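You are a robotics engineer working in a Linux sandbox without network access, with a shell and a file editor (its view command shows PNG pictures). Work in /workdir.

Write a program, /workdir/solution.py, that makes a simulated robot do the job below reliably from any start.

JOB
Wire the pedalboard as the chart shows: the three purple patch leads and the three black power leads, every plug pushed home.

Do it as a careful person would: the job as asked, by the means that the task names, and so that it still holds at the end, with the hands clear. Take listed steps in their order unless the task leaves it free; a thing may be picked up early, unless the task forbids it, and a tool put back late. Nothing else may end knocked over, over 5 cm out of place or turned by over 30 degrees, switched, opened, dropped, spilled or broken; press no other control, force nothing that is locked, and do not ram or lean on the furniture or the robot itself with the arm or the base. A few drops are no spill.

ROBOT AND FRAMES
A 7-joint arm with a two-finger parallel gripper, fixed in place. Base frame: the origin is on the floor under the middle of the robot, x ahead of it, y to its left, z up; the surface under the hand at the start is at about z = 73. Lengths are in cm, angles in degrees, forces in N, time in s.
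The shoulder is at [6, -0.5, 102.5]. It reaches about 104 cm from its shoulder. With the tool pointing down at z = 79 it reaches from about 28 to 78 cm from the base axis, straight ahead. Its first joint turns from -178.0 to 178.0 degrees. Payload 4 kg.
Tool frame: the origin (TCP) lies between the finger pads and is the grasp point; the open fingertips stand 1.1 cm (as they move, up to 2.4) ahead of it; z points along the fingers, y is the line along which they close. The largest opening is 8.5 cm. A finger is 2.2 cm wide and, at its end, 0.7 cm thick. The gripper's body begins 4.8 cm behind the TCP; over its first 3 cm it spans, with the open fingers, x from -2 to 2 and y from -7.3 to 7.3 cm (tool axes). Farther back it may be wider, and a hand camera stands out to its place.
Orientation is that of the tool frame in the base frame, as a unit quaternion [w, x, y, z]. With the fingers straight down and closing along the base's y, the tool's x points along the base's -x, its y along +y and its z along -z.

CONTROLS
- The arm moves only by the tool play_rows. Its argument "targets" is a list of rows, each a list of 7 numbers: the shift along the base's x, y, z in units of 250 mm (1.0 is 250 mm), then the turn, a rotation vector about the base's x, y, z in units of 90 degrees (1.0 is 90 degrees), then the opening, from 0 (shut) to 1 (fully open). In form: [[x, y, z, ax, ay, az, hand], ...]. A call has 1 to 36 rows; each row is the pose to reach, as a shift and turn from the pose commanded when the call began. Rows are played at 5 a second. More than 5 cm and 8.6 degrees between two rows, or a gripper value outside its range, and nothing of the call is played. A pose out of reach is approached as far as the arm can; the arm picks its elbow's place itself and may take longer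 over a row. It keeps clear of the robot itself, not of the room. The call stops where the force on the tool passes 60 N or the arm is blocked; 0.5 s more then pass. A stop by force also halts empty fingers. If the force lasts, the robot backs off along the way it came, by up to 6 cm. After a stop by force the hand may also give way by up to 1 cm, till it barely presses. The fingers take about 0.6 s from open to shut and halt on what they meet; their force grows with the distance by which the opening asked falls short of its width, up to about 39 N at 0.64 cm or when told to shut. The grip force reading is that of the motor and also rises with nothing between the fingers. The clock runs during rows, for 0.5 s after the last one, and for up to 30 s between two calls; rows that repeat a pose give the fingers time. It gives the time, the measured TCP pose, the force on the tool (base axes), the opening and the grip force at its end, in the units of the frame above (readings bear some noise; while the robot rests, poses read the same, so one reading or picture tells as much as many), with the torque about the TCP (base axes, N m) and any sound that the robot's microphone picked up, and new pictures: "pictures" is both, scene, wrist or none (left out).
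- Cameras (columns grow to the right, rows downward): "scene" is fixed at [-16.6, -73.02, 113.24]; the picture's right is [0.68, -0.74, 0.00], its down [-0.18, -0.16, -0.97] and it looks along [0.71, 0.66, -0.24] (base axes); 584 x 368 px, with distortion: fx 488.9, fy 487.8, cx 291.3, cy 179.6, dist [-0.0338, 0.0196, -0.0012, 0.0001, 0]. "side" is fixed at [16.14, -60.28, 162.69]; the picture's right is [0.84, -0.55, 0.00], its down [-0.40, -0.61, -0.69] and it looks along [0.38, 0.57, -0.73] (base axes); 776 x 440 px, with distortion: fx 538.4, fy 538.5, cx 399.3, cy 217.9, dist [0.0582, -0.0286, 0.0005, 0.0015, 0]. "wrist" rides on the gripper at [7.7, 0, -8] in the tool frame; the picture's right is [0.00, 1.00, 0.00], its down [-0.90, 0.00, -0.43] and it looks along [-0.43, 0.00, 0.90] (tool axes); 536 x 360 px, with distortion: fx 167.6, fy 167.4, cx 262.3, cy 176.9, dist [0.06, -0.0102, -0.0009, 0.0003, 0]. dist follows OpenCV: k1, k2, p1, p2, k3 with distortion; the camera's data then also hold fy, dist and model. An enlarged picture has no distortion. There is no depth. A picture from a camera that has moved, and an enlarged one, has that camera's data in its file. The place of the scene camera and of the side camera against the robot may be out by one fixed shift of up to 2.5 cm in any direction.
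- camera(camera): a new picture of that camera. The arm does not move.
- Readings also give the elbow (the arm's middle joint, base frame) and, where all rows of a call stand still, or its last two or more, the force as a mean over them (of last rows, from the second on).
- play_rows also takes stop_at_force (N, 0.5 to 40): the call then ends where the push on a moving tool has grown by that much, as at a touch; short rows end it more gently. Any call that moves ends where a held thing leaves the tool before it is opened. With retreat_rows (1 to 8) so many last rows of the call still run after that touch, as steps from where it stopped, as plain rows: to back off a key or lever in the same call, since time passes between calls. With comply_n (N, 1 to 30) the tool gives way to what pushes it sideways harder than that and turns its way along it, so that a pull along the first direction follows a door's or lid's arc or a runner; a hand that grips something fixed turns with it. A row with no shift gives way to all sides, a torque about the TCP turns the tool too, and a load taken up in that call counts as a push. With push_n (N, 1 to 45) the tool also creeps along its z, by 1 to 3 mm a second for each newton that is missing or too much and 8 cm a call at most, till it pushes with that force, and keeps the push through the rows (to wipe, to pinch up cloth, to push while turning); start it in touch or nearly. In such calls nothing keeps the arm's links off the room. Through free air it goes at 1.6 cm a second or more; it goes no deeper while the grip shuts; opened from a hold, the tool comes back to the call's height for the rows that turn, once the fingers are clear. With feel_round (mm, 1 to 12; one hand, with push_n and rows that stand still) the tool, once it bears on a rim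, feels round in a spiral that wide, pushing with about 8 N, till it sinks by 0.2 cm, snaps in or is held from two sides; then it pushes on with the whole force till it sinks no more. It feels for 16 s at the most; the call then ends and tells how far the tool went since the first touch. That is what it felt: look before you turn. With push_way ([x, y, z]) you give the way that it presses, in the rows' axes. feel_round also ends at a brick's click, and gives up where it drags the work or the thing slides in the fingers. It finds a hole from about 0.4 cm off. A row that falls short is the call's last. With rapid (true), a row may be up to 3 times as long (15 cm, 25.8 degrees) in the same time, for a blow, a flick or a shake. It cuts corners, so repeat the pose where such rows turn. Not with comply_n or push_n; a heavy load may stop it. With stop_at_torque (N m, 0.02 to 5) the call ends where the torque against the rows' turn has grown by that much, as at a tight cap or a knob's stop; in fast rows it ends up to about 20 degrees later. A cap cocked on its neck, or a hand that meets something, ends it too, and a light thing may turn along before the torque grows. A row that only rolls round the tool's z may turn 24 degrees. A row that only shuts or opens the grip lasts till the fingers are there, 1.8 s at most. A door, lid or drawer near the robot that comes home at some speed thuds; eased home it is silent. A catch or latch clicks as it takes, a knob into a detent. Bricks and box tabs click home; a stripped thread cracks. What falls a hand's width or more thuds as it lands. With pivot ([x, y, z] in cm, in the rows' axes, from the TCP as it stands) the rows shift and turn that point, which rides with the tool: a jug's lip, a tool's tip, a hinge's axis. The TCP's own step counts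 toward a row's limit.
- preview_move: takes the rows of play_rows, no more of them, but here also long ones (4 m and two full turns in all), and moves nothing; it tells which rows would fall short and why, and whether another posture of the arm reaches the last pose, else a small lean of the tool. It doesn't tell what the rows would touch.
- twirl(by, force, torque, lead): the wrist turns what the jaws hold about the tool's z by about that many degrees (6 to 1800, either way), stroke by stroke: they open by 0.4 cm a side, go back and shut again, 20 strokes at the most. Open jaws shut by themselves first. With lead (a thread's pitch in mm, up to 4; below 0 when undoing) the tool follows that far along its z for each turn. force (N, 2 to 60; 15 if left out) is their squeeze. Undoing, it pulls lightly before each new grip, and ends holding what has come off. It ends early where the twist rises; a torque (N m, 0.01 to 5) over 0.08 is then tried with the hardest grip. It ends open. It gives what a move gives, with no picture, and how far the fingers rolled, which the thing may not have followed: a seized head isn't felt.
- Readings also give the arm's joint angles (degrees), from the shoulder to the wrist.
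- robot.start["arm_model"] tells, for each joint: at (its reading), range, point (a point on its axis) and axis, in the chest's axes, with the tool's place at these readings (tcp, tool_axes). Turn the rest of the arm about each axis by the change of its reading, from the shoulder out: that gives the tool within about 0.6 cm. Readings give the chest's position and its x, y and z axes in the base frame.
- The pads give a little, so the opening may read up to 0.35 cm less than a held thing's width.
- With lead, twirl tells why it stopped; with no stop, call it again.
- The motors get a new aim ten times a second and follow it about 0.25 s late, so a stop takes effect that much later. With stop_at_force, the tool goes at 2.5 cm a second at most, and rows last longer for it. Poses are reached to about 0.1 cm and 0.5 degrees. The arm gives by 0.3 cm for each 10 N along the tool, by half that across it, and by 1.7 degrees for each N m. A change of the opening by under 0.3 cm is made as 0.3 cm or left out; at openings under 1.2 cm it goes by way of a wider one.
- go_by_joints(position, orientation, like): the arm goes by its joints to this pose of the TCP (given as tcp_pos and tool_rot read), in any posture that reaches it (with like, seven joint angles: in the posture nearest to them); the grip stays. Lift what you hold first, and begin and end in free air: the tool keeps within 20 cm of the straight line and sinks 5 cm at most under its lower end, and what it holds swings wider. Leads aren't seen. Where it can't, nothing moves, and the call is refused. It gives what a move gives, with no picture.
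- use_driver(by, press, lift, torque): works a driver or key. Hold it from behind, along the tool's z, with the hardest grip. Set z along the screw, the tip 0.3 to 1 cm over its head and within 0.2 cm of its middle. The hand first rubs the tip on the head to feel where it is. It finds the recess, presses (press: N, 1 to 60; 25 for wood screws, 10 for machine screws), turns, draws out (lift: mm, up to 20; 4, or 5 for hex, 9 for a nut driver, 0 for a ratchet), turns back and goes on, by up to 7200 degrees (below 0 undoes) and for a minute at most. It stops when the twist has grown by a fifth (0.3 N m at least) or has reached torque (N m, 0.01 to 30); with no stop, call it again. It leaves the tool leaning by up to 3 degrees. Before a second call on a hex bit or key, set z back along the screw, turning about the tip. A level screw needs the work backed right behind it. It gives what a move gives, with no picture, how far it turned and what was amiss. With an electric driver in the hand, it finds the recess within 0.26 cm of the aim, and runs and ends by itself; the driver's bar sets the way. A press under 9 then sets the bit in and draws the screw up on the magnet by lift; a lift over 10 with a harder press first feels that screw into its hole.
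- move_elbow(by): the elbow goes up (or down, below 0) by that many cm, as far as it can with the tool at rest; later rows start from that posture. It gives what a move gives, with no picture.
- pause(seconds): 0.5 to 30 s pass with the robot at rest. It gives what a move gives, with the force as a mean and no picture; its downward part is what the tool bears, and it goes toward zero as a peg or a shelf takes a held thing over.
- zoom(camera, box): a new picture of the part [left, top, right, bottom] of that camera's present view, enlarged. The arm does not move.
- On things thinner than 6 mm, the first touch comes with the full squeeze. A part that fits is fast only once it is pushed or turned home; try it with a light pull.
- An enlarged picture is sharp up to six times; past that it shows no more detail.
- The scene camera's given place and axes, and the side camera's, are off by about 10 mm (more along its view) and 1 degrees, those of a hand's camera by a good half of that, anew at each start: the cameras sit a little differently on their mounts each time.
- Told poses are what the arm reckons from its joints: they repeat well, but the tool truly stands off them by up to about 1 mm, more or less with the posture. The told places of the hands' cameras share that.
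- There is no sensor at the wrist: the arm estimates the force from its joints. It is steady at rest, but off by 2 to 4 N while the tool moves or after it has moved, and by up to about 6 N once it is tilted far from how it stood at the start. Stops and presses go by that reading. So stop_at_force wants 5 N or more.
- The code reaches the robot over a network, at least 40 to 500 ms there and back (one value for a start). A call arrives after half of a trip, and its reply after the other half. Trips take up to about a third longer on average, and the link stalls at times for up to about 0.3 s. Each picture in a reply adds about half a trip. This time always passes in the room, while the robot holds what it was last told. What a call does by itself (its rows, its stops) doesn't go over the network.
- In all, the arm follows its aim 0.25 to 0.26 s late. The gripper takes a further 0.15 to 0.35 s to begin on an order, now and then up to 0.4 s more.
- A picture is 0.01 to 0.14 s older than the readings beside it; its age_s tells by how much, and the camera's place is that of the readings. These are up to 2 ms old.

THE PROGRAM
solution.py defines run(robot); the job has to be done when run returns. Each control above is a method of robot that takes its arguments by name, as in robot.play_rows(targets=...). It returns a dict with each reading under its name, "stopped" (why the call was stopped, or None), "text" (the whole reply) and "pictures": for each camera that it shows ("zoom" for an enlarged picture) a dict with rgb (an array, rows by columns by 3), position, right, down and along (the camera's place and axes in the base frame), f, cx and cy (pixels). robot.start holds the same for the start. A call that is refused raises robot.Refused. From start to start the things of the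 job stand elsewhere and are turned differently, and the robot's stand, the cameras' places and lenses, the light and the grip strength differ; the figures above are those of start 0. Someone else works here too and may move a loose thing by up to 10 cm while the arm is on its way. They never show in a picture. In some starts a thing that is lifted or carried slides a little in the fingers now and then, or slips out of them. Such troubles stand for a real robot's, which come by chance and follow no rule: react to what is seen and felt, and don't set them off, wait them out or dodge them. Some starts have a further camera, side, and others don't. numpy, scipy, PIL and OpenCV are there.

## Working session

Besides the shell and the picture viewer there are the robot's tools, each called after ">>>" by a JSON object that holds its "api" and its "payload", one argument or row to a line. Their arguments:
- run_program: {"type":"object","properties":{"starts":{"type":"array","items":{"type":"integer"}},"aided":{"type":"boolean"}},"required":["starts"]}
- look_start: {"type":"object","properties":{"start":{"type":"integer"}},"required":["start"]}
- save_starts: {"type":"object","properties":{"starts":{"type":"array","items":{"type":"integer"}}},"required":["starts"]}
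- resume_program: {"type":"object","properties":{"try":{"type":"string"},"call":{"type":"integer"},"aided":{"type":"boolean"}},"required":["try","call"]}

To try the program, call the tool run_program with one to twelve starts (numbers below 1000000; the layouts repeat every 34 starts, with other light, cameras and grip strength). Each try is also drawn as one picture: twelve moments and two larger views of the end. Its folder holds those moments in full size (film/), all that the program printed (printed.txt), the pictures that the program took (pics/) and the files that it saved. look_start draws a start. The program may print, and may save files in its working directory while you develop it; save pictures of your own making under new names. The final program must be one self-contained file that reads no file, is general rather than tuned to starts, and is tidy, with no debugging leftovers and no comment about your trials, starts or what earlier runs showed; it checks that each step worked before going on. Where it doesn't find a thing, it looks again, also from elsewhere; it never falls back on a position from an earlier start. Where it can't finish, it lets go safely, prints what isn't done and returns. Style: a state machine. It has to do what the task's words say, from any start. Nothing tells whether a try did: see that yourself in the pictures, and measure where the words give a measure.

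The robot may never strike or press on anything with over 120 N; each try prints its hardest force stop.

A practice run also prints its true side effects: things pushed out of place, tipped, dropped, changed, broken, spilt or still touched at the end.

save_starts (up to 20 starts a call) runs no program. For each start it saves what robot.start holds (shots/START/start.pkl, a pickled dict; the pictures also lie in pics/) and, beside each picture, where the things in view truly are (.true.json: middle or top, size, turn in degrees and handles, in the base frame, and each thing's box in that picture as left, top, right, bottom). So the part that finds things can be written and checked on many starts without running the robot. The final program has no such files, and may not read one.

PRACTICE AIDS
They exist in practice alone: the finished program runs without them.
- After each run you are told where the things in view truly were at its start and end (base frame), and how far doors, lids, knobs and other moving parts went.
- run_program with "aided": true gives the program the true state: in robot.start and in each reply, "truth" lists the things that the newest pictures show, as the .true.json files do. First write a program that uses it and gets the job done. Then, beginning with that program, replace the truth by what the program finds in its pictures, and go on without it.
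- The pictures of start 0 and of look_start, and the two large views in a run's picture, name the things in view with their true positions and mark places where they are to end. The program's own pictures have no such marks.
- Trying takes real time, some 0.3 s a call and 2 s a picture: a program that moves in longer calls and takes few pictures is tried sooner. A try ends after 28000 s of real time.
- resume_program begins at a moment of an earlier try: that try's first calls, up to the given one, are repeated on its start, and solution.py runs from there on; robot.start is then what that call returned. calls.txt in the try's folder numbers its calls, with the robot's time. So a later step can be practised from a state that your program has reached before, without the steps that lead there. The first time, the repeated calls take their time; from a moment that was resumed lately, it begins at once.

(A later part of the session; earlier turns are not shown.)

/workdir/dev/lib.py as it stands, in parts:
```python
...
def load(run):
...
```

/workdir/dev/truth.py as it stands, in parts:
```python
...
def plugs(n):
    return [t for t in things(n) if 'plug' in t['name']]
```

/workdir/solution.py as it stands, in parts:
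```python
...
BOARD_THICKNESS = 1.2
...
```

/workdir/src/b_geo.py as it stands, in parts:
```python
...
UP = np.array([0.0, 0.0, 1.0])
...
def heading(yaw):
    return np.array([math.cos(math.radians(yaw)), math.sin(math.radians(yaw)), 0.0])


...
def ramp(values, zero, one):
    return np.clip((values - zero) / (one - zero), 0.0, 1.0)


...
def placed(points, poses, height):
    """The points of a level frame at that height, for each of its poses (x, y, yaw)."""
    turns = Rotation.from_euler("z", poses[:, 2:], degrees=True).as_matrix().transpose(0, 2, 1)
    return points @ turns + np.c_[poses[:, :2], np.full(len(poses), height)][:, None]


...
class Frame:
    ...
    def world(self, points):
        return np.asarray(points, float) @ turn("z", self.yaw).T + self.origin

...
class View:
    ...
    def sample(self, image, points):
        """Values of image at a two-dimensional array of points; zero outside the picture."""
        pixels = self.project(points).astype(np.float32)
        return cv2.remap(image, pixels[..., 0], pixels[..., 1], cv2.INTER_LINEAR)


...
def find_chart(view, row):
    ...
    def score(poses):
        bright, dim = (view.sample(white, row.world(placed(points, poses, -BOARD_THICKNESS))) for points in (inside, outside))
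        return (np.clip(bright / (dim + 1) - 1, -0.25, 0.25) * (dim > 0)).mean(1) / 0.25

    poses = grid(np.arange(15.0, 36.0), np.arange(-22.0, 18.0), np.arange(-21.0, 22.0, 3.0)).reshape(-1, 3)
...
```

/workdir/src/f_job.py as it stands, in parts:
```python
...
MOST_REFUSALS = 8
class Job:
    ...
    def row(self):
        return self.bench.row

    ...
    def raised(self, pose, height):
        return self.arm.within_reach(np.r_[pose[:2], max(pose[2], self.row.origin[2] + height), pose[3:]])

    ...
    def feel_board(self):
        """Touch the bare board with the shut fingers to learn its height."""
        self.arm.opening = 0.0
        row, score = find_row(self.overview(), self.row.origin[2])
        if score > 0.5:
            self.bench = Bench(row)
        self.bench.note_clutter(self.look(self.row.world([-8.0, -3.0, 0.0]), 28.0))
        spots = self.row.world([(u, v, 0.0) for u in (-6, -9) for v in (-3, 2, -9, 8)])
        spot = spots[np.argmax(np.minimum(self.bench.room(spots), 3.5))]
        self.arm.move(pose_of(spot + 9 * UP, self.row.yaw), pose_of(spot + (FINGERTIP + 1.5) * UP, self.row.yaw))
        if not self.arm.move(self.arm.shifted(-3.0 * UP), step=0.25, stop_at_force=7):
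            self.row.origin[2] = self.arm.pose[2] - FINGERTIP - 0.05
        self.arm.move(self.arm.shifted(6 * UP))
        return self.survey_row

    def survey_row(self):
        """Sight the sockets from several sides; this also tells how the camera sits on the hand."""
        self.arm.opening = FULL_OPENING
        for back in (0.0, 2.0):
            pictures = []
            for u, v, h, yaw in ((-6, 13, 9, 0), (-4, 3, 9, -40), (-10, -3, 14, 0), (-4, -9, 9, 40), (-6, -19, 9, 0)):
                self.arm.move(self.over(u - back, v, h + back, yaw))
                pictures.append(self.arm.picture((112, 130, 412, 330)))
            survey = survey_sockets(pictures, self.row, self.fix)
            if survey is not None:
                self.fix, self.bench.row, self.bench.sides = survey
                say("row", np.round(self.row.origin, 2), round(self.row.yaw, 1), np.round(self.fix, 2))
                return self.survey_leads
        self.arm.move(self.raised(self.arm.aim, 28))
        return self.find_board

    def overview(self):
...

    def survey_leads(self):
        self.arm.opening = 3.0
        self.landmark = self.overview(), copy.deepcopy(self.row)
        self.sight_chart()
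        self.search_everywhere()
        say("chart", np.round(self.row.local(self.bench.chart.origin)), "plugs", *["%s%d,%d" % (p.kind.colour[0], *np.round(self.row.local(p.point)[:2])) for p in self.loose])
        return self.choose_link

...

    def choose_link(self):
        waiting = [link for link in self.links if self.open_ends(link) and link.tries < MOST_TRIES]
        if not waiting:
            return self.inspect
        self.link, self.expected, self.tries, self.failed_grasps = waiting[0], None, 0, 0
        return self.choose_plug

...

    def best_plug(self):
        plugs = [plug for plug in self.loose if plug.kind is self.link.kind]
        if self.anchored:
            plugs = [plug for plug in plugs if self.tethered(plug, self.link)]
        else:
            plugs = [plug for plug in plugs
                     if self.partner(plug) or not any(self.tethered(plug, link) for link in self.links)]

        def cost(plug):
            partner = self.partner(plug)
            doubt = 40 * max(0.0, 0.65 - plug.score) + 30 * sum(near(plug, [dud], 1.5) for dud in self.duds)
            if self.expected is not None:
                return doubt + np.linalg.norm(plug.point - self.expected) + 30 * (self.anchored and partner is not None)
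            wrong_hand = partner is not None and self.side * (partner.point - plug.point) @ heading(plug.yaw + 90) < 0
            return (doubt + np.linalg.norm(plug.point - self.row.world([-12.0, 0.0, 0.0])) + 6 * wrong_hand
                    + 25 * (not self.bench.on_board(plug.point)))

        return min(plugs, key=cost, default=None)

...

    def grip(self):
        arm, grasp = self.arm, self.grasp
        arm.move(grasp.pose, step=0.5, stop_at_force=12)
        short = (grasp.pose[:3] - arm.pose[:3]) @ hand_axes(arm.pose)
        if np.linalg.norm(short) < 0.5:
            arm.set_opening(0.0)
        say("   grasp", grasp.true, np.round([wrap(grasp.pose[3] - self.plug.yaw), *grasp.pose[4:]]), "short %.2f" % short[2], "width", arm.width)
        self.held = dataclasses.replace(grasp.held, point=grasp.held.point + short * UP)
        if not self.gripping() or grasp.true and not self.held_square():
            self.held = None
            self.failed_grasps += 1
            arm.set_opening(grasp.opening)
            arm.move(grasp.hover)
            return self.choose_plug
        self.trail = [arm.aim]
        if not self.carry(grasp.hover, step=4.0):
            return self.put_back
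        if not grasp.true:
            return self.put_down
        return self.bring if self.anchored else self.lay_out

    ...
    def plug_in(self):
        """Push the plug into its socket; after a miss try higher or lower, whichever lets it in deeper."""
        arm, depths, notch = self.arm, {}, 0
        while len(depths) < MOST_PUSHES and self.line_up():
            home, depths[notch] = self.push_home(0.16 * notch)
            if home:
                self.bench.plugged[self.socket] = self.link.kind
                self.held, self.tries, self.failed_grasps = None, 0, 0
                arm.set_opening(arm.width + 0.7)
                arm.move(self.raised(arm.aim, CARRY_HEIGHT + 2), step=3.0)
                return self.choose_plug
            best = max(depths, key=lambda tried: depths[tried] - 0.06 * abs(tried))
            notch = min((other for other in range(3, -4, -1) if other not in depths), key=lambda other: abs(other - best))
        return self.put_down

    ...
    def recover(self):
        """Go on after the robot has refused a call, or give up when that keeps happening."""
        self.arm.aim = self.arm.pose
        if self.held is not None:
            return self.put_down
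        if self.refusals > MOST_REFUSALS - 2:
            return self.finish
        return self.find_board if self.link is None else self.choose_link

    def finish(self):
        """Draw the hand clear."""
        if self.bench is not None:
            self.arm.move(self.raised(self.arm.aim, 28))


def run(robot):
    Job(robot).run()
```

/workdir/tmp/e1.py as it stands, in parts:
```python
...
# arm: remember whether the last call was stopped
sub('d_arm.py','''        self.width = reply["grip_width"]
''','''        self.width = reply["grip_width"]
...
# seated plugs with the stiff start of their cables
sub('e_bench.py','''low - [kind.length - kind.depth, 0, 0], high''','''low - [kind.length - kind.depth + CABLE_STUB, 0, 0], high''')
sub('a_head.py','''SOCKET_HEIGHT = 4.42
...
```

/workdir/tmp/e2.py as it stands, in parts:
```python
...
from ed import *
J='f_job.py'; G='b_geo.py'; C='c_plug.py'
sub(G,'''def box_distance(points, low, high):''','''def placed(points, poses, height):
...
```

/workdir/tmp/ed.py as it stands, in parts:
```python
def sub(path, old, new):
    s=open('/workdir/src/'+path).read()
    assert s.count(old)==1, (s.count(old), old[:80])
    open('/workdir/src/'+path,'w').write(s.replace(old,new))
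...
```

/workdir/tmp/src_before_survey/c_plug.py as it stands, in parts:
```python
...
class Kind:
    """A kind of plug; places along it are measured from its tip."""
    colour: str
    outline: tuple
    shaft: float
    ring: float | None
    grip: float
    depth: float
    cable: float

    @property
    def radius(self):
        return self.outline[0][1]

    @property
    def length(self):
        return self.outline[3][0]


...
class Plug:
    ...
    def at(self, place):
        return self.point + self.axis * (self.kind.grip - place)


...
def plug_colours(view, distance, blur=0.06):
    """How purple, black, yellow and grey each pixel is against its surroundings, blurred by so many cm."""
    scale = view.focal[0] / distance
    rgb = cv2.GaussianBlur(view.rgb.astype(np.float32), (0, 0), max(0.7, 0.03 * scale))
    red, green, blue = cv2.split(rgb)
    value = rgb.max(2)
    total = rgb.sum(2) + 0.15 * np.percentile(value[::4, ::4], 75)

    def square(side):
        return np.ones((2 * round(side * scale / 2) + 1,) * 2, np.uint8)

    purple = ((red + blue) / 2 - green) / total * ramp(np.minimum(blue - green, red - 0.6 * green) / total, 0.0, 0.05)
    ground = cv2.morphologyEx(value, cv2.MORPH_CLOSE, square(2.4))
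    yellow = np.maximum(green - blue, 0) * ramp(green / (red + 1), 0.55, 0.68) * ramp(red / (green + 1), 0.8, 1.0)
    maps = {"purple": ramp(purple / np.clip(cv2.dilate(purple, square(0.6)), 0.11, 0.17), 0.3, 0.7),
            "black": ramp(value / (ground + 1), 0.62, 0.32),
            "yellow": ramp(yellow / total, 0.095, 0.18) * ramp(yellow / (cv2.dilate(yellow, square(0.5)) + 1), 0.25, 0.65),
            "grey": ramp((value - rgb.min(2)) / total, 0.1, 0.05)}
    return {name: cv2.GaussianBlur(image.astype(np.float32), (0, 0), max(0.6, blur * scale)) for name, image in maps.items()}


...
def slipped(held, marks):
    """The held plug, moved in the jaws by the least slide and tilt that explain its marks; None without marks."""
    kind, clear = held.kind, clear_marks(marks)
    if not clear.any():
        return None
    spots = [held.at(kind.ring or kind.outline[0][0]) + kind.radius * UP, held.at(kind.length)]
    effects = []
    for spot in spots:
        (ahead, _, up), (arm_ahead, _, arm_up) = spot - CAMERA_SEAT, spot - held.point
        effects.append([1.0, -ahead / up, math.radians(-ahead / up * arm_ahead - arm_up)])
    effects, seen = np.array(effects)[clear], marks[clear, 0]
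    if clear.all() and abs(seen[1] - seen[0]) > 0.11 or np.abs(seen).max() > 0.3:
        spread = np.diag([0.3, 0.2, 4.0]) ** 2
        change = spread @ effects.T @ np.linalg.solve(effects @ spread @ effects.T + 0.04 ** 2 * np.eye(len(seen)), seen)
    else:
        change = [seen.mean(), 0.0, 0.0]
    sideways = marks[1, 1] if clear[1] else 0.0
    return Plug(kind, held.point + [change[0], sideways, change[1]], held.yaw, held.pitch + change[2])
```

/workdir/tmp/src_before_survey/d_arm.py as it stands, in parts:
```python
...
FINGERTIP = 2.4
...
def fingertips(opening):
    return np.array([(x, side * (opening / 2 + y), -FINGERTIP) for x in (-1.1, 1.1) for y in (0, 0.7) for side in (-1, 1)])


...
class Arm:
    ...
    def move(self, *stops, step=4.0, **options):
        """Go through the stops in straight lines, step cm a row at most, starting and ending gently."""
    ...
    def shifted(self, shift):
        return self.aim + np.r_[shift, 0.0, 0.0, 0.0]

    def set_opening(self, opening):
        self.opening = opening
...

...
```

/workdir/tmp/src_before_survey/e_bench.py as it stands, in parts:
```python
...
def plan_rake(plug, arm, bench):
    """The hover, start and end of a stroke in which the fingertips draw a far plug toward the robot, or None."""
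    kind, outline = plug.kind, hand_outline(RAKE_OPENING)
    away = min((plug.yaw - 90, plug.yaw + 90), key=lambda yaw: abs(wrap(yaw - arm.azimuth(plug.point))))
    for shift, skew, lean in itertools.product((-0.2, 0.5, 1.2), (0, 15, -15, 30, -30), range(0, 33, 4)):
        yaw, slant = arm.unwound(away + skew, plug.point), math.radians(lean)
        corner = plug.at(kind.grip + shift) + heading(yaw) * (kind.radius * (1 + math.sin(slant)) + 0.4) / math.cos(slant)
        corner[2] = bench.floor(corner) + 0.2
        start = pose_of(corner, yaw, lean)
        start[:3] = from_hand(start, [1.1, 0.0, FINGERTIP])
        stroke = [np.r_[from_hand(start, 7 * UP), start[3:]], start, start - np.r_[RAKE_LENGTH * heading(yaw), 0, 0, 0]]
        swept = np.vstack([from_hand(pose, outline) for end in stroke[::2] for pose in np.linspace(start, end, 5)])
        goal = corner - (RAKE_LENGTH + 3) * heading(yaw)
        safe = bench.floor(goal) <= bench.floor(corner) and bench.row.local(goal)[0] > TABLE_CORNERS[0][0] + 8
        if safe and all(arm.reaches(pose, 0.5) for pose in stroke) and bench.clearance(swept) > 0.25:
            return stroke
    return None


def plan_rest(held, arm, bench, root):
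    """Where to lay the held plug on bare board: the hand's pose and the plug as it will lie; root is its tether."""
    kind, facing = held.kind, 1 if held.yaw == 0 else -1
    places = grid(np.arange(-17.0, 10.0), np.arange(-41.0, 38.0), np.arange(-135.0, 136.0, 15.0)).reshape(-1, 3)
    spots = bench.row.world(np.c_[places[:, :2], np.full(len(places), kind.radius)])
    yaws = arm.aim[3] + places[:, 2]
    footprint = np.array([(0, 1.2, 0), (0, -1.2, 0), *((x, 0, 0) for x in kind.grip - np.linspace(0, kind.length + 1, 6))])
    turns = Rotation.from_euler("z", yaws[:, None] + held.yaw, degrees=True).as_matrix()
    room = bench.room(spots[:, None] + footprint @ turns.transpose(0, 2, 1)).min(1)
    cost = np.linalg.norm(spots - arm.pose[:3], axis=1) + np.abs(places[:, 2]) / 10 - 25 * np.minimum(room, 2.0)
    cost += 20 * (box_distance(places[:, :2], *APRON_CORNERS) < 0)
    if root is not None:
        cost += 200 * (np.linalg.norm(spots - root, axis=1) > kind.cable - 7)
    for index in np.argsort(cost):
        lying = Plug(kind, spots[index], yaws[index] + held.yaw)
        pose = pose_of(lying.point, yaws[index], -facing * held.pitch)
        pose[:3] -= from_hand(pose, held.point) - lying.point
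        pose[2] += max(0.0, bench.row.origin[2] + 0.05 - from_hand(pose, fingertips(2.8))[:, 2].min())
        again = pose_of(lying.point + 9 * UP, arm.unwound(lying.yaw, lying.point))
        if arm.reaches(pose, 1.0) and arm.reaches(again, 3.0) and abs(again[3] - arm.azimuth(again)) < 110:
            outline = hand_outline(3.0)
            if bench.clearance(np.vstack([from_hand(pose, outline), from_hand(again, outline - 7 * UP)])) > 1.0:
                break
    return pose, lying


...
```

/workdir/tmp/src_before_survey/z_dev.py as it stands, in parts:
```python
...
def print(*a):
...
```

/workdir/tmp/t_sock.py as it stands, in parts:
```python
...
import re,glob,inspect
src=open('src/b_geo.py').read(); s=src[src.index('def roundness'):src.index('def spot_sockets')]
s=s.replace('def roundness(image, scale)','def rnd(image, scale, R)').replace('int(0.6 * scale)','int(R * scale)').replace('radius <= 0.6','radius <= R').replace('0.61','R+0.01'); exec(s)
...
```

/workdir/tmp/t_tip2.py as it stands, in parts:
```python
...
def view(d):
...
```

```bash
cd /workdir && python3 - <<'E'
import sys; sys.path.insert(0,'tmp')
from ed import *
sub('b_geo.py','''        bright, dim = (view.sample(white, row.world(placed(points, poses, -BOARD_THICKNESS))) for points in (inside, outside))
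''','''        bright, dim = (view.sample(white, row.world(placed(points, poses, -BOARD_THICKNESS)))
                       for points in (inside, outside))
''')
sub('c_plug.py','''    maps = {"purple": ramp''','''    yellowest = cv2.dilate(yellow, square(0.5))
    maps = {"purple": ramp''')
sub('c_plug.py','ramp(yellow / (cv2.dilate(yellow, square(0.5)) + 1), 0.25, 0.65)','ramp(yellow / (yellowest + 1), 0.25, 0.65)')
sub('c_plug.py','''max(0.6, blur * scale)) for name, image in maps.items()}''','''max(0.6, blur * scale))
            for name, image in maps.items()}''')
sub('c_plug.py','''        change = spread @ effects.T @ np.linalg.solve(effects @ spread @ effects.T + 0.04 ** 2 * np.eye(len(seen)), seen)
''','''        noise = 0.04 ** 2 * np.eye(len(seen))
        change = spread @ effects.T @ np.linalg.solve(effects @ spread @ effects.T + noise, seen)
''')
sub('c_plug.py','''    """A kind of plug; places along it are measured from its tip."""
''','''    """A kind of plug; places along it are measured from its tip.

    outline: (place, radius) along its coloured body; shaft: radius of its metal shaft; ring: place of its
    yellow ring; grip: place at which it is held; depth: how far it goes into a socket; cable: the lead's length.
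    """
''')
sub('d_arm.py','''-FINGERTIP) for x in (-1.1, 1.1) for y in (0, 0.7) for side in (-1, 1)])''','''-FINGERTIP)
                     for x in (-1.1, 1.1) for y in (0, 0.7) for side in (-1, 1)])''')
sub('e_bench.py','''        corner = plug.at(kind.grip + shift) + heading(yaw) * (kind.radius * (1 + math.sin(slant)) + 0.4) / math.cos(slant)
''','''        beyond = (kind.radius * (1 + math.sin(slant)) + 0.4) / math.cos(slant)
        corner = plug.at(kind.grip + shift) + beyond * heading(yaw)
''')
sub('e_bench.py','''    footprint = np.array([(0, 1.2, 0), (0, -1.2, 0), *((x, 0, 0) for x in kind.grip - np.linspace(0, kind.length + 1, 6))])
''','''    spine = [(kind.grip - place, 0, 0) for place in np.linspace(0, kind.length + 1, 6)]
    footprint = np.array([(0, 1.2, 0), (0, -1.2, 0), *spine])
''')
sub('f_job.py','''            notch = min((other for other in range(3, -4, -1) if other not in depths), key=lambda other: abs(other - best))
''','''            untried = [other for other in range(3, -4, -1) if other not in depths]
            notch = min(untried, key=lambda other: abs(other - best))
''')
sub('f_job.py','''        if not self.arm.move(self.arm.shifted(-3.0 * UP), step=0.25, stop_at_force=7):
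            self.row.origin[2] = self.arm.pose[2] - FINGERTIP - 0.05
        self.arm.move(self.arm.shifted(6 * UP))
        return self.survey_row
''','''        touched = not self.arm.move(self.arm.shifted(-3.0 * UP), step=0.25, stop_at_force=7)
        self.row.origin[2] = self.arm.pose[2] - FINGERTIP - 0.05
        self.arm.move(self.arm.shifted(6 * UP))
        return self.survey_row if touched else self.find_board
''')
sub('f_job.py','''        self.arm.move(self.raised(self.arm.aim, 28))
        return self.find_board
''','''        return self.find_board
''')
sub('f_job.py','''    def survey_leads(self):
''','''    def survey_leads(self):
        """Note how the row looks from above, and find the chart and the loose plugs."""
''')
sub('f_job.py','''    def choose_link(self):
''','''    def choose_link(self):
        """Turn to the next link that is not yet made."""
''')
sub('f_job.py','''    def best_plug(self):
''','''    def best_plug(self):
        """The loose plug that suits the next socket best, or None."""
''')
sub('f_job.py','''    def grip(self):
''','''    def grip(self):
        """Shut the jaws on the plug, check the hold and lift it."""
''')
sub('f_job.py','''        if self.held is not None:
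            return self.put_down
        if self.refusals > MOST_REFUSALS - 2:
            return self.finish
        return self.find_board if self.link is None else self.choose_link

    def finish(self):
        """Draw the hand clear."""
        if self.bench is not None:
''','''        if self.refusals > MOST_REFUSALS - 2:
            return self.finish
        if self.held is not None:
            return self.put_down
        return self.find_board if self.link is None else self.choose_link

    def finish(self):
        """Let go of any plug where it touches down, and draw the hand clear."""
        if self.held is not None:
            self.arm.move(np.r_[self.arm.aim[:2], self.row.origin[2], self.arm.aim[3:]], step=0.5, stop_at_force=7)
            self.arm.set_opening(3.0)
        if self.bench is not None:
''')
E
./build.sh final; awk 'length>120 {print FNR": "$0}' solution.py; ./build.sh; grep -h "stopped in row" runs/024_start55/calls.txt | head -2; python3 - <<'E'
import pickle,glob
o=[]
for d in sorted(glob.glob('/workdir/runs/02[234]_start*')):
    L=pickle.load(open(d+'/log.pkl','rb'))
    for n,k,r in L[:30]:
        if n=='play_rows' and k.get('stop_at_force')==7: o.append((round(r['tcp_pos'][2],2),bool(r['stopped']))); break
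print(min(o),max(o),all(b for _,b in o))
E
```

```text
1580 solution.py
1635 solution.py
(76.55, True) (76.63, True) True
```

>>> {"api": "run_program", "payload": {
  "starts": [1020,20401,30602,40803,51004,61205,71406,81607,91808,102009,112210,122411]
}}

```text
start 1020: the program ran to its end; ended at 713 s after 407 calls; force stops 0; side effects: none; picture: runs/025_start1020/film.png
truly, at the start (base frame, cm): purple patch lead middle [74.1, 40.4, 73.3]; purple jack plug middle [70.8, 29.9, 73.6], turned 151.0 degrees; purple jack plug middle [67.1, 31.9, 73.6], turned 151.0 degrees; purple patch lead middle [44.2, 37.0, 74.5]; purple jack plug middle [55.1, 38.9, 74.8], turned -91.0 degrees; purple jack plug middle [55.0, 34.7, 74.8], turned -91.0 degrees; purple patch lead middle [33.8, 22.8, 74.5]; purple jack plug middle [35.7, 12.0, 74.8], turned 179.0 degrees; purple jack plug middle [31.5, 12.0, 74.8], turned 179.0 degrees; black power lead middle [33.0, -15.3, 74.5]; black power plug middle [31.1, -4.1, 74.8], turned -1.0 degrees; black power plug middle [35.3, -4.2, 74.8], turned -1.0 degrees; black power lead middle [68.6, -38.9, 73.3]; black power plug middle [71.4, -27.8, 73.6], turned -25.0 degrees; black power plug middle [75.2, -29.6, 73.6], turned -25.0 degrees; black power lead middle [43.5, -29.0, 74.5]
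truly, at the end (base frame, cm): purple patch lead middle [36.8, 23.1, 76.5]; purple jack plug middle [47.3, 25.5, 78.5], turned -91.0 degrees; purple jack plug middle [47.2, 20.6, 78.5], turned -91.0 degrees; purple patch lead middle [35.9, -9.2, 76.7]; purple jack plug middle [46.4, -7.4, 78.5], turned -91.0 degrees; purple jack plug middle [46.4, -11.8, 78.5], turned -92.0 degrees; purple patch lead middle [37.2, 6.8, 76.4]; purple jack plug middle [47.0, 14.4, 78.5], turned -91.0 degrees; purple jack plug middle [46.6, -1.2, 78.5], turned -92.0 degrees; black power lead middle [35.5, 3.2, 76.4]; black power plug middle [46.2, 9.7, 78.5], turned -91.0 degrees; black power plug middle [45.9, -4.3, 78.5], turned -92.0 degrees; black power lead middle [36.1, 11.3, 77.1]; black power plug middle [46.4, 17.5, 78.5], turned -92.0 degrees; black power plug middle [46.0, 3.5, 78.4], turned 87.0 degrees; black power lead middle [36.3, -3.9, 76.6]
[408 713s] All six leads are plugged in.

start 20401: the program ran to its end; ended at 767 s after 411 calls; force stops 0; side effects: none; picture: runs/025_start20401/film.png
truly, at the start (base frame, cm): purple patch lead middle [18.1, 78.9, 73.3]; purple jack plug middle [29.0, 76.8, 73.6], turned -112.0 degrees; purple jack plug middle [27.4, 72.9, 73.6], turned -112.0 degrees; purple patch lead middle [11.7, 57.7, 74.5]; purple jack plug middle [18.0, 66.7, 74.8], turned -46.0 degrees; purple jack plug middle [20.9, 63.7, 74.8], turned -46.0 degrees; purple patch lead middle [14.5, 40.3, 74.5]; purple jack plug middle [23.6, 34.0, 74.8], turned -136.0 degrees; purple jack plug middle [20.5, 31.1, 74.8], turned -136.0 degrees; black power lead middle [41.0, 12.9, 74.5]; black power plug middle [31.7, 19.5, 74.8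], turned 44.0 degrees; black power plug middle [34.8, 22.4, 74.8], turned 44.0 degrees; black power lead middle [77.2, 30.0, 73.3]; black power plug middle [66.5, 33.9, 73.6], turned 59.0 degrees; black power plug middle [68.6, 37.5, 73.6], turned 59.0 degrees; black power lead middle [58.1, 10.7, 74.5]
truly, at the end (base frame, cm): purple patch lead middle [16.4, 42.6, 76.5]; purple jack plug middle [22.1, 51.7, 78.5], turned -46.0 degrees; purple jack plug middle [25.5, 48.2, 78.5], turned -46.0 degrees; purple patch lead middle [38.8, 19.3, 76.7]; purple jack plug middle [44.9, 28.0, 78.5], turned -46.0 degrees; purple jack plug middle [48.0, 24.9, 78.5], turned -46.0 degrees; purple patch lead middle [28.3, 31.4, 76.4]; purple jack plug middle [29.8, 43.7, 78.5], turned -46.0 degrees; purple jack plug middle [40.6, 32.5, 78.5], turned -46.0 degrees; black power lead middle [29.4, 28.2, 76.3]; black power plug middle [32.6, 39.9, 78.5], turned -46.0 degrees; black power plug middle [42.3, 29.8, 78.5], turned -47.0 degrees; black power lead middle [24.8, 32.8, 76.6]; black power plug middle [27.2, 45.5, 78.5], turned -47.0 degrees; black power plug middle [36.9, 35.4, 78.5], turned -47.0 degrees; black power lead middle [35.3, 23.3, 76.5]
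[412 767s] All six leads are plugged in.

start 30602: the program ran to its end; ended at 795 s after 415 calls; force stops 0; side effects: none; picture: runs/025_start30602/film.png
truly, at the start (base frame, cm): purple patch lead middle [66.4, 33.3, 73.3]; purple jack plug middle [72.3, 24.1, 73.6], turned -159.0 degrees; purple jack plug middle [68.4, 22.5, 73.6], turned -159.0 degrees; purple patch lead middle [44.2, 21.2, 74.5]; purple jack plug middle [55.0, 23.4, 74.8], turned -90.0 degrees; purple jack plug middle [55.0, 19.2, 74.8], turned -90.0 degrees; purple patch lead middle [34.2, 6.7, 74.5]; purple jack plug middle [36.3, -4.1, 74.8], turned 180.0 degrees; purple jack plug middle [32.1, -4.1, 74.8], turned -180.0 degrees; black power lead middle [34.3, -31.4, 74.5]; black power plug middle [32.1, -20.2, 74.8], turned 0.0 degrees; black power plug middle [36.3, -20.2, 74.8], turned 0.0 degrees; black power lead middle [77.7, -42.1, 73.3]; black power plug middle [71.0, -32.9, 73.6], turned 25.0 degrees; black power plug middle [74.8, -31.1, 73.6], turned 25.0 degrees; black power lead middle [45.1, -44.8, 74.5]
truly, at the end (base frame, cm): purple patch lead middle [37.2, 6.9, 76.5]; purple jack plug middle [47.5, 9.7, 78.5], turned -90.0 degrees; purple jack plug middle [47.6, 4.8, 78.5], turned -90.0 degrees; purple patch lead middle [37.1, -25.2, 76.8]; purple jack plug middle [47.6, -23.2, 78.5], turned -90.0 degrees; purple jack plug middle [47.5, -27.6, 78.5], turned -90.0 degrees; purple patch lead middle [38.0, -9.2, 76.4]; purple jack plug middle [47.6, -1.4, 78.5], turned -90.0 degrees; purple jack plug middle [47.6, -17.0, 78.5], turned -90.0 degrees; black power lead middle [36.4, -12.9, 76.3]; black power plug middle [46.9, -6.1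, 78.5], turned -90.0 degrees; black power plug middle [46.9, -20.1, 78.5], turned -91.0 degrees; black power lead middle [36.6, -5.4, 77.0]; black power plug middle [46.9, 1.7, 78.4], turned 100.0 degrees; black power plug middle [46.9, -12.3, 78.5], turned 90.0 degrees; black power lead middle [37.4, -19.9, 76.6]
[416 795s] All six leads are plugged in.

start 40803: the program ran to its end; ended at 666 s after 405 calls; force stops 0; side effects: none; picture: runs/025_start40803/film.png
truly, at the start (base frame, cm): purple patch lead middle [71.6, 45.2, 73.3]; purple jack plug middle [78.4, 36.5, 73.6], turned -153.0 degrees; purple jack plug middle [74.6, 34.6, 73.6], turned -153.0 degrees; purple patch lead middle [43.5, 46.7, 74.5]; purple jack plug middle [54.3, 48.8, 74.8], turned -90.0 degrees; purple jack plug middle [54.2, 44.6, 74.8], turned -90.0 degrees; purple patch lead middle [33.3, 32.3, 74.5]; purple jack plug middle [35.4, 21.5, 74.8], turned 180.0 degrees; purple jack plug middle [31.2, 21.5, 74.8], turned 180.0 degrees; black power lead middle [33.1, -5.8, 74.5]; black power plug middle [31.1, 5.4, 74.8], turned 0.0 degrees; black power plug middle [35.3, 5.4, 74.8], turned 0.0 degrees; black power lead middle [71.8, -31.0, 73.3]; black power plug middle [69.1, -19.9, 73.6], turned 3.0 degrees; black power plug middle [73.3, -19.7, 73.6], turned 3.0 degrees; black power lead middle [43.9, -19.3, 74.5]
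truly, at the end (base frame, cm): purple patch lead middle [36.3, 32.8, 76.5]; purple jack plug middle [46.8, 35.2, 78.5], turned -91.0 degrees; purple jack plug middle [46.7, 30.3, 78.5], turned -90.0 degrees; purple patch lead middle [36.0, 0.3, 76.8]; purple jack plug middle [46.6, 2.3, 78.5], turned -90.0 degrees; purple jack plug middle [46.4, -2.1, 78.5], turned -90.0 degrees; purple patch lead middle [37.1, 16.4, 76.4]; purple jack plug middle [46.7, 24.1, 78.5], turned -90.0 degrees; purple jack plug middle [46.6, 8.5, 78.5], turned -91.0 degrees; black power lead middle [35.4, 12.7, 76.1]; black power plug middle [46.0, 19.4, 78.5], turned -90.0 degrees; black power plug middle [45.9, 5.5, 78.5], turned -92.0 degrees; black power lead middle [35.4, 20.4, 76.5]; black power plug middle [46.0, 27.2, 78.5], turned -90.0 degrees; black power plug middle [45.9, 13.2, 78.5], turned -91.0 degrees; black power lead middle [36.3, 5.7, 76.5]
[406 666s] All six leads are plugged in.

start 51004: the program ran to its end; ended at 695 s after 411 calls; force stops 0; side effects: none; picture: runs/025_start51004/film.png
truly, at the start (base frame, cm): purple patch lead middle [34.1, 80.5, 73.3]; purple jack plug middle [42.0, 72.8, 73.6], turned -145.0 degrees; purple jack plug middle [38.6, 70.4, 73.6], turned -145.0 degrees; purple patch lead middle [17.6, 56.5, 74.5]; purple jack plug middle [23.8, 65.6, 74.8], turned -45.0 degrees; purple jack plug middle [26.7, 62.7, 74.8], turned -45.0 degrees; purple patch lead middle [20.8, 39.2, 74.5]; purple jack plug middle [30.0, 33.0, 74.8], turned -135.0 degrees; purple jack plug middle [27.0, 30.1, 74.8], turned -135.0 degrees; black power lead middle [47.9, 12.3, 74.5]; black power plug middle [38.4, 18.7, 74.8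], turned 45.0 degrees; black power plug middle [41.4, 21.6, 74.8], turned 45.0 degrees; black power lead middle [83.2, 21.4, 73.3]; black power plug middle [76.8, 30.9, 73.6], turned 23.0 degrees; black power plug middle [80.6, 32.6, 73.6], turned 23.0 degrees; black power lead middle [65.0, 10.5, 74.5]
truly, at the end (base frame, cm): purple patch lead middle [22.5, 41.6, 76.5]; purple jack plug middle [28.2, 50.8, 78.5], turned -45.0 degrees; purple jack plug middle [31.6, 47.2, 78.5], turned -45.0 degrees; purple patch lead middle [45.5, 18.5, 76.7]; purple jack plug middle [51.4, 27.5, 78.5], turned -45.0 degrees; purple jack plug middle [54.6, 24.4, 78.5], turned -45.0 degrees; purple patch lead middle [34.7, 30.6, 76.4]; purple jack plug middle [36.0, 42.9, 78.5], turned -45.0 degrees; purple jack plug middle [47.0, 31.9, 78.5], turned -45.0 degrees; black power lead middle [36.0, 27.1, 76.4]; black power plug middle [38.8, 39.1, 78.5], turned -45.0 degrees; black power plug middle [48.8, 29.2, 78.5], turned -45.0 degrees; black power lead middle [31.6, 31.6, 76.8]; black power plug middle [33.3, 44.6, 78.5], turned 138.0 degrees; black power plug middle [43.2, 34.7, 78.5], turned 136.0 degrees; black power lead middle [41.8, 22.6, 76.6]
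[412 695s] All six leads are plugged in.

start 61205: the program ran to its end; ended at 1602 s after 929 calls; force stops 0; side effects: pedal patch0 a on the floor; pedal patch0 b on the floor; picture: runs/025_start61205/film.png
truly, at the start (base frame, cm): purple patch lead middle [75.0, 27.3, 73.3]; purple jack plug middle [75.4, 16.2, 73.6], turned 171.0 degrees; purple jack plug middle [71.3, 16.9, 73.6], turned 171.0 degrees; purple patch lead middle [43.5, 20.6, 74.5]; purple jack plug middle [54.4, 22.7, 74.8], turned -90.0 degrees; purple jack plug middle [54.3, 18.5, 74.8], turned -90.0 degrees; purple patch lead middle [33.4, 6.2, 74.5]; purple jack plug middle [35.5, -4.6, 74.8], turned 180.0 degrees; purple jack plug middle [31.3, -4.6, 74.8], turned 180.0 degrees; black power lead middle [33.3, -32.0, 74.5]; black power plug middle [31.2, -20.7, 74.8], turned 0.0 degrees; black power plug middle [35.4, -20.8, 74.8], turned 0.0 degrees; black power lead middle [69.6, -49.9, 73.3]; black power plug middle [68.4, -38.6, 73.6], turned -5.0 degrees; black power plug middle [72.6, -38.9, 73.6], turned -5.0 degrees; black power lead middle [44.1, -45.4, 74.5]
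truly, at the end (base frame, cm): purple patch lead middle [21.4, 12.4, 3.1]; purple jack plug middle [21.6, 23.5, 0.6], turned -175.0 degrees; purple jack plug middle [18.5, 20.6, 2.0], turned 96.0 degrees; purple patch lead middle [32.8, -32.8, 76.7]; purple jack plug middle [41.9, -27.2, 78.5], turned -70.0 degrees; purple jack plug middle [43.4, -31.3, 78.5], turned -70.0 degrees; purple patch lead middle [31.1, -14.9, 77.4]; purple jack plug middle [34.5, -6.7, 78.5], turned -71.0 degrees; purple jack plug middle [39.8, -21.4, 78.5], turned -70.0 degrees; black power lead middle [28.2, -20.4, 75.4]; black power plug middle [35.4, -11.4, 78.5], turned -71.0 degrees; black power plug middle [40.2, -24.5, 78.5], turned -72.0 degrees; black power lead middle [25.0, -18.9, 67.5]; black power plug middle [37.6, -17.2, 78.5], turned -71.0 degrees; black power plug middle [23.2, -20.4, 49.1], turned -174.0 degrees; black power lead middle [31.5, -27.9, 76.4]
tion.py", line 676, in play
    reply = self.robot.play_rows(targets=rows, **options)
  File "solution.py", line 1618, in call
    if rep.get('time_s',0)>_LIMIT: raise RuntimeError('dev time limit')
                                   ^^^^^^^^^^^^^^^^^^^^^^^^^^^^^^^^^^^^
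RuntimeError: dev time limit

start 71406: the program ran to its end; ended at 695 s after 393 calls; force stops 0; side effects: none; picture: runs/025_start71406/film.png
truly, at the start (base frame, cm): purple patch lead middle [65.6, 27.8, 73.3]; purple jack plug middle [68.5, 17.2, 73.6], turned -176.0 degrees; purple jack plug middle [64.3, 16.9, 73.6], turned -176.0 degrees; purple patch lead middle [43.5, 19.6, 74.5]; purple jack plug middle [54.3, 21.8, 74.8], turned -90.0 degrees; purple jack plug middle [54.4, 17.5, 74.8], turned -90.0 degrees; purple patch lead middle [33.6, 5.1, 74.5]; purple jack plug middle [35.8, -5.7, 74.8], turned -180.0 degrees; purple jack plug middle [31.6, -5.8, 74.8], turned -180.0 degrees; black power lead middle [33.8, -33.1, 74.5]; black power plug middle [31.6, -21.9, 74.8], turned 0.0 degrees; black power plug middle [35.8, -21.9, 74.8], turned 0.0 degrees; black power lead middle [66.8, -51.2, 73.3]; black power plug middle [69.1, -40.0, 73.6], turned -22.0 degrees; black power plug middle [73.0, -41.6, 73.6], turned -22.0 degrees; black power lead middle [44.7, -46.4, 74.5]
truly, at the end (base frame, cm): purple patch lead middle [36.6, 5.4, 76.5]; purple jack plug middle [47.0, 8.1, 78.5], turned -90.0 degrees; purple jack plug middle [47.0, 3.2, 78.5], turned -90.0 degrees; purple patch lead middle [36.6, -26.8, 76.7]; purple jack plug middle [47.1, -24.8, 78.5], turned -90.0 degrees; purple jack plug middle [47.0, -29.2, 78.5], turned -90.0 degrees; purple patch lead middle [37.4, -10.8, 76.4]; purple jack plug middle [47.0, -3.0, 78.5], turned -90.0 degrees; purple jack plug middle [47.0, -18.6, 78.5], turned -90.0 degrees; black power lead middle [35.9, -14.6, 76.3]; black power plug middle [46.3, -7.7, 78.5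], turned -89.0 degrees; black power plug middle [46.4, -21.7, 78.5], turned -91.0 degrees; black power lead middle [37.1, -6.9, 76.9]; black power plug middle [46.3, 0.1, 78.5], turned 91.0 degrees; black power plug middle [46.4, -13.9, 78.5], turned 89.0 degrees; black power lead middle [36.9, -21.6, 76.6]
[394 695s] All six leads are plugged in.

start 81607: the program ran to its end; ended at 767 s after 392 calls; force stops 0; side effects: none; picture: runs/025_start81607/film.png
truly, at the start (base frame, cm): purple patch lead middle [73.6, 42.9, 73.3]; purple jack plug middle [74.9, 31.9, 73.6], turned 176.0 degrees; purple jack plug middle [70.7, 32.3, 73.6], turned 176.0 degrees; purple patch lead middle [44.1, 33.8, 74.5]; purple jack plug middle [55.0, 35.9, 74.8], turned -90.0 degrees; purple jack plug middle [54.9, 31.7, 74.8], turned -90.0 degrees; purple patch lead middle [34.0, 19.4, 74.5]; purple jack plug middle [36.1, 8.6, 74.8], turned 180.0 degrees; purple jack plug middle [31.9, 8.6, 74.8], turned 180.0 degrees; black power lead middle [33.9, -18.8, 74.5]; black power plug middle [31.8, -7.5, 74.8], turned 0.0 degrees; black power plug middle [36.0, -7.6, 74.8], turned 0.0 degrees; black power lead middle [69.8, -36.7, 73.3]; black power plug middle [67.1, -25.6, 73.6], turned 3.0 degrees; black power plug middle [71.3, -25.4, 73.6], turned 3.0 degrees; black power lead middle [44.6, -32.2, 74.5]
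truly, at the end (base frame, cm): purple patch lead middle [37.0, 19.8, 76.5]; purple jack plug middle [47.5, 22.3, 78.5], turned -91.0 degrees; purple jack plug middle [47.4, 17.4, 78.5], turned -90.0 degrees; purple patch lead middle [36.7, -12.4, 76.7]; purple jack plug middle [47.3, -10.6, 78.5], turned -91.0 degrees; purple jack plug middle [47.2, -15.0, 78.5], turned -90.0 degrees; purple patch lead middle [37.8, 3.5, 76.4]; purple jack plug middle [47.4, 11.2, 78.5], turned -90.0 degrees; purple jack plug middle [47.3, -4.4, 78.5], turned -91.0 degrees; black power lead middle [36.1, -0.3, 76.2]; black power plug middle [46.7, 6.5, 78.5], turned -90.0 degrees; black power plug middle [46.6, -7.5, 78.5], turned -91.0 degrees; black power lead middle [36.1, 7.4, 76.5]; black power plug middle [46.7, 14.3, 78.5], turned -90.0 degrees; black power plug middle [46.6, 0.3, 78.5], turned -90.0 degrees; black power lead middle [37.1, -7.3, 76.5]
[393 767s] All six leads are plugged in.

start 91808: the program ran to its end; ended at 680 s after 411 calls; force stops 0; side effects: none; picture: runs/025_start91808/film.png
truly, at the start (base frame, cm): purple patch lead middle [33.9, 73.5, 73.3]; purple jack plug middle [41.1, 65.2, 73.6], turned -150.0 degrees; purple jack plug middle [37.4, 63.1, 73.6], turned -150.0 degrees; purple patch lead middle [18.4, 51.0, 74.5]; purple jack plug middle [24.5, 60.2, 74.8], turned -45.0 degrees; purple jack plug middle [27.5, 57.2, 74.8], turned -45.0 degrees; purple patch lead middle [21.6, 33.7, 74.5]; purple jack plug middle [30.7, 27.6, 74.8], turned -135.0 degrees; purple jack plug middle [27.8, 24.6, 74.8], turned -135.0 degrees; black power lead middle [48.7, 6.9, 74.5]; black power plug middle [39.2, 13.3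, 74.8], turned 45.0 degrees; black power plug middle [42.2, 16.2, 74.8], turned 45.0 degrees; black power lead middle [84.4, 15.0, 73.3]; black power plug middle [76.1, 22.9, 73.6], turned 35.0 degrees; black power plug middle [79.6, 25.3, 73.6], turned 35.0 degrees; black power lead middle [65.8, 5.1, 74.5]
truly, at the end (base frame, cm): purple patch lead middle [23.4, 36.2, 76.5]; purple jack plug middle [28.9, 45.4, 78.5], turned -45.0 degrees; purple jack plug middle [32.4, 41.9, 78.5], turned -45.0 degrees; purple patch lead middle [46.2, 13.2, 76.7]; purple jack plug middle [52.2, 22.1, 78.5], turned -45.0 degrees; purple jack plug middle [55.3, 19.0, 78.5], turned -45.0 degrees; purple patch lead middle [35.5, 25.1, 76.4]; purple jack plug middle [36.7, 37.4, 78.5], turned -45.0 degrees; purple jack plug middle [47.8, 26.5, 78.5], turned -45.0 degrees; black power lead middle [37.1, 21.4, 76.3]; black power plug middle [39.6, 33.7, 78.5], turned -45.0 degrees; black power plug middle [49.5, 23.8, 78.5], turned -46.0 degrees; black power lead middle [32.4, 26.2, 77.0]; black power plug middle [34.1, 39.2, 78.5], turned 134.0 degrees; black power plug middle [44.0, 29.3, 78.5], turned 137.0 degrees; black power lead middle [42.7, 17.2, 76.6]
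[412 680s] All six leads are plugged in.

start 102009: the program ran to its end; ended at 820 s after 406 calls; force stops 0; side effects: none; picture: runs/025_start102009/film.png
truly, at the start (base frame, cm): purple patch lead middle [20.0, 77.8, 73.3]; purple jack plug middle [30.2, 73.8, 73.6], turned -123.0 degrees; purple jack plug middle [28.0, 70.3, 73.6], turned -123.0 degrees; purple patch lead middle [9.4, 58.2, 74.5]; purple jack plug middle [15.4, 67.4, 74.8], turned -45.0 degrees; purple jack plug middle [18.4, 64.5, 74.8], turned -44.0 degrees; purple patch lead middle [12.7, 40.9, 74.5]; purple jack plug middle [21.9, 34.9, 74.8], turned -135.0 degrees; purple jack plug middle [18.9, 31.9, 74.8], turned -134.0 degrees; black power lead middle [39.9, 14.3, 74.5]; black power plug middle [30.4, 20.6, 74.8], turned 45.0 degrees; black power plug middle [33.4, 23.6, 74.8], turned 46.0 degrees; black power lead middle [76.2, 21.6, 73.3]; black power plug middle [70.0, 31.4, 73.6], turned 17.0 degrees; black power plug middle [74.0, 32.7, 73.6], turned 17.0 degrees; black power lead middle [57.1, 12.6, 74.5]
truly, at the end (base frame, cm): purple patch lead middle [14.4, 43.4, 76.5]; purple jack plug middle [19.9, 52.6, 78.5], turned -45.0 degrees; purple jack plug middle [23.4, 49.1, 78.5], turned -45.0 degrees; purple patch lead middle [37.5, 20.5, 76.7]; purple jack plug middle [43.3, 29.5, 78.5], turned -45.0 degrees; purple jack plug middle [46.6, 26.5, 78.5], turned -44.0 degrees; purple patch lead middle [26.7, 32.5, 76.4]; purple jack plug middle [27.8, 44.8, 78.5], turned -44.0 degrees; purple jack plug middle [38.9, 33.9, 78.5], turned -45.0 degrees; black power lead middle [28.2, 28.8, 76.4]; black power plug middle [30.7, 41.0,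 78.5], turned -44.0 degrees; black power plug middle [40.7, 31.2, 78.5], turned -45.0 degrees; black power lead middle [23.4, 33.6, 76.9]; black power plug middle [25.1, 46.5, 78.5], turned 136.0 degrees; black power plug middle [35.1, 36.7, 78.5], turned 137.0 degrees; black power lead middle [33.9, 24.6, 76.6]
[407 820s] All six leads are plugged in.

start 112210: the program ran to its end; ended at 620 s after 372 calls; force stops 0; side effects: none; picture: runs/025_start112210/film.png
truly, at the start (base frame, cm): purple patch lead middle [64.9, 39.3, 73.3]; purple jack plug middle [67.5, 28.6, 73.6], turned -177.0 degrees; purple jack plug middle [63.3, 28.4, 73.6], turned -177.0 degrees; purple patch lead middle [42.6, 30.6, 74.5]; purple jack plug middle [53.4, 32.7, 74.8], turned -90.0 degrees; purple jack plug middle [53.4, 28.5, 74.8], turned -90.0 degrees; purple patch lead middle [32.5, 16.2, 74.5]; purple jack plug middle [34.6, 5.4, 74.8], turned 180.0 degrees; purple jack plug middle [30.4, 5.4, 74.8], turned 180.0 degrees; black power lead middle [32.4, -21.9, 74.5]; black power plug middle [30.3, -10.7, 74.8], turned 0.0 degrees; black power plug middle [34.5, -10.7, 74.8], turned 0.0 degrees; black power lead middle [68.4, -38.5, 73.3]; black power plug middle [65.7, -27.4, 73.6], turned 3.0 degrees; black power plug middle [69.9, -27.2, 73.6], turned 3.0 degrees; black power lead middle [43.2, -35.4, 74.5]
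truly, at the end (base frame, cm): purple patch lead middle [35.5, 16.6, 76.5]; purple jack plug middle [46.0, 19.1, 78.5], turned -90.0 degrees; purple jack plug middle [45.8, 14.3, 78.5], turned -90.0 degrees; purple patch lead middle [35.3, -15.6, 76.7]; purple jack plug middle [45.8, -13.7, 78.5], turned -90.0 degrees; purple jack plug middle [45.7, -18.2, 78.5], turned -90.0 degrees; purple patch lead middle [36.2, 0.2, 76.5]; purple jack plug middle [45.8, 8.0, 78.5], turned -90.0 degrees; purple jack plug middle [45.9, -7.5, 78.5], turned -91.0 degrees; black power lead middle [34.7, -3.4, 76.2]; black power plug middle [45.2, 3.3, 78.5], turned -90.0 degrees; black power plug middle [45.1, -10.6, 78.5], turned -91.0 degrees; black power lead middle [34.6, 4.2, 76.7]; black power plug middle [45.2, 11.1, 78.5], turned -89.0 degrees; black power plug middle [45.1, -2.8, 78.5], turned -91.0 degrees; black power lead middle [35.6, -10.4, 76.5]
[373 620s] All six leads are plugged in.

start 122411: the program ran to its end; ended at 624 s after 374 calls; force stops 0; side effects: none; picture: runs/025_start122411/film.png
truly, at the start (base frame, cm): purple patch lead middle [72.3, 40.0, 73.3]; purple jack plug middle [72.6, 29.0, 73.6], turned 170.0 degrees; purple jack plug middle [68.4, 29.7, 73.6], turned 170.0 degrees; purple patch lead middle [43.0, 33.3, 74.5]; purple jack plug middle [53.9, 35.3, 74.8], turned -91.0 degrees; purple jack plug middle [53.8, 31.1, 74.8], turned -90.0 degrees; purple patch lead middle [32.9, 18.9, 74.5]; purple jack plug middle [34.9, 8.1, 74.8], turned 179.0 degrees; purple jack plug middle [30.7, 8.2, 74.8], turned 180.0 degrees; black power lead middle [32.6, -19.2, 74.5]; black power plug middle [30.5, -8.0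, 74.8], turned -1.0 degrees; black power plug middle [34.7, -8.0, 74.8], turned -1.0 degrees; black power lead middle [64.5, -33.4, 73.3]; black power plug middle [65.0, -22.0, 73.6], turned -13.0 degrees; black power plug middle [69.0, -23.0, 73.6], turned -13.0 degrees; black power lead middle [43.2, -32.7, 74.5]
truly, at the end (base frame, cm): purple patch lead middle [36.0, 18.6, 76.5]; purple jack plug middle [46.3, 21.8, 78.5], turned -90.0 degrees; purple jack plug middle [46.3, 16.9, 78.5], turned -91.0 degrees; purple patch lead middle [35.5, -12.7, 76.6]; purple jack plug middle [45.9, -11.1, 78.5], turned -91.0 degrees; purple jack plug middle [45.9, -15.5, 78.5], turned -91.0 degrees; purple patch lead middle [36.5, 3.0, 76.4]; purple jack plug middle [46.2, 10.7, 78.5], turned -90.0 degrees; purple jack plug middle [46.0, -4.9, 78.5], turned -91.0 degrees; black power lead middle [34.9, -0.8, 76.2]; black power plug middle [45.4, 6.0, 78.5], turned -90.0 degrees; black power plug middle [45.3, -8.0, 78.5], turned -91.0 degrees; black power lead middle [34.9, 6.9, 76.5]; black power plug middle [45.5, 13.8, 78.5], turned -90.0 degrees; black power plug middle [45.4, -0.2, 78.5], turned -91.0 degrees; black power lead middle [35.8, -7.7, 76.5]
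[375 624s] All six leads are plugged in.
```

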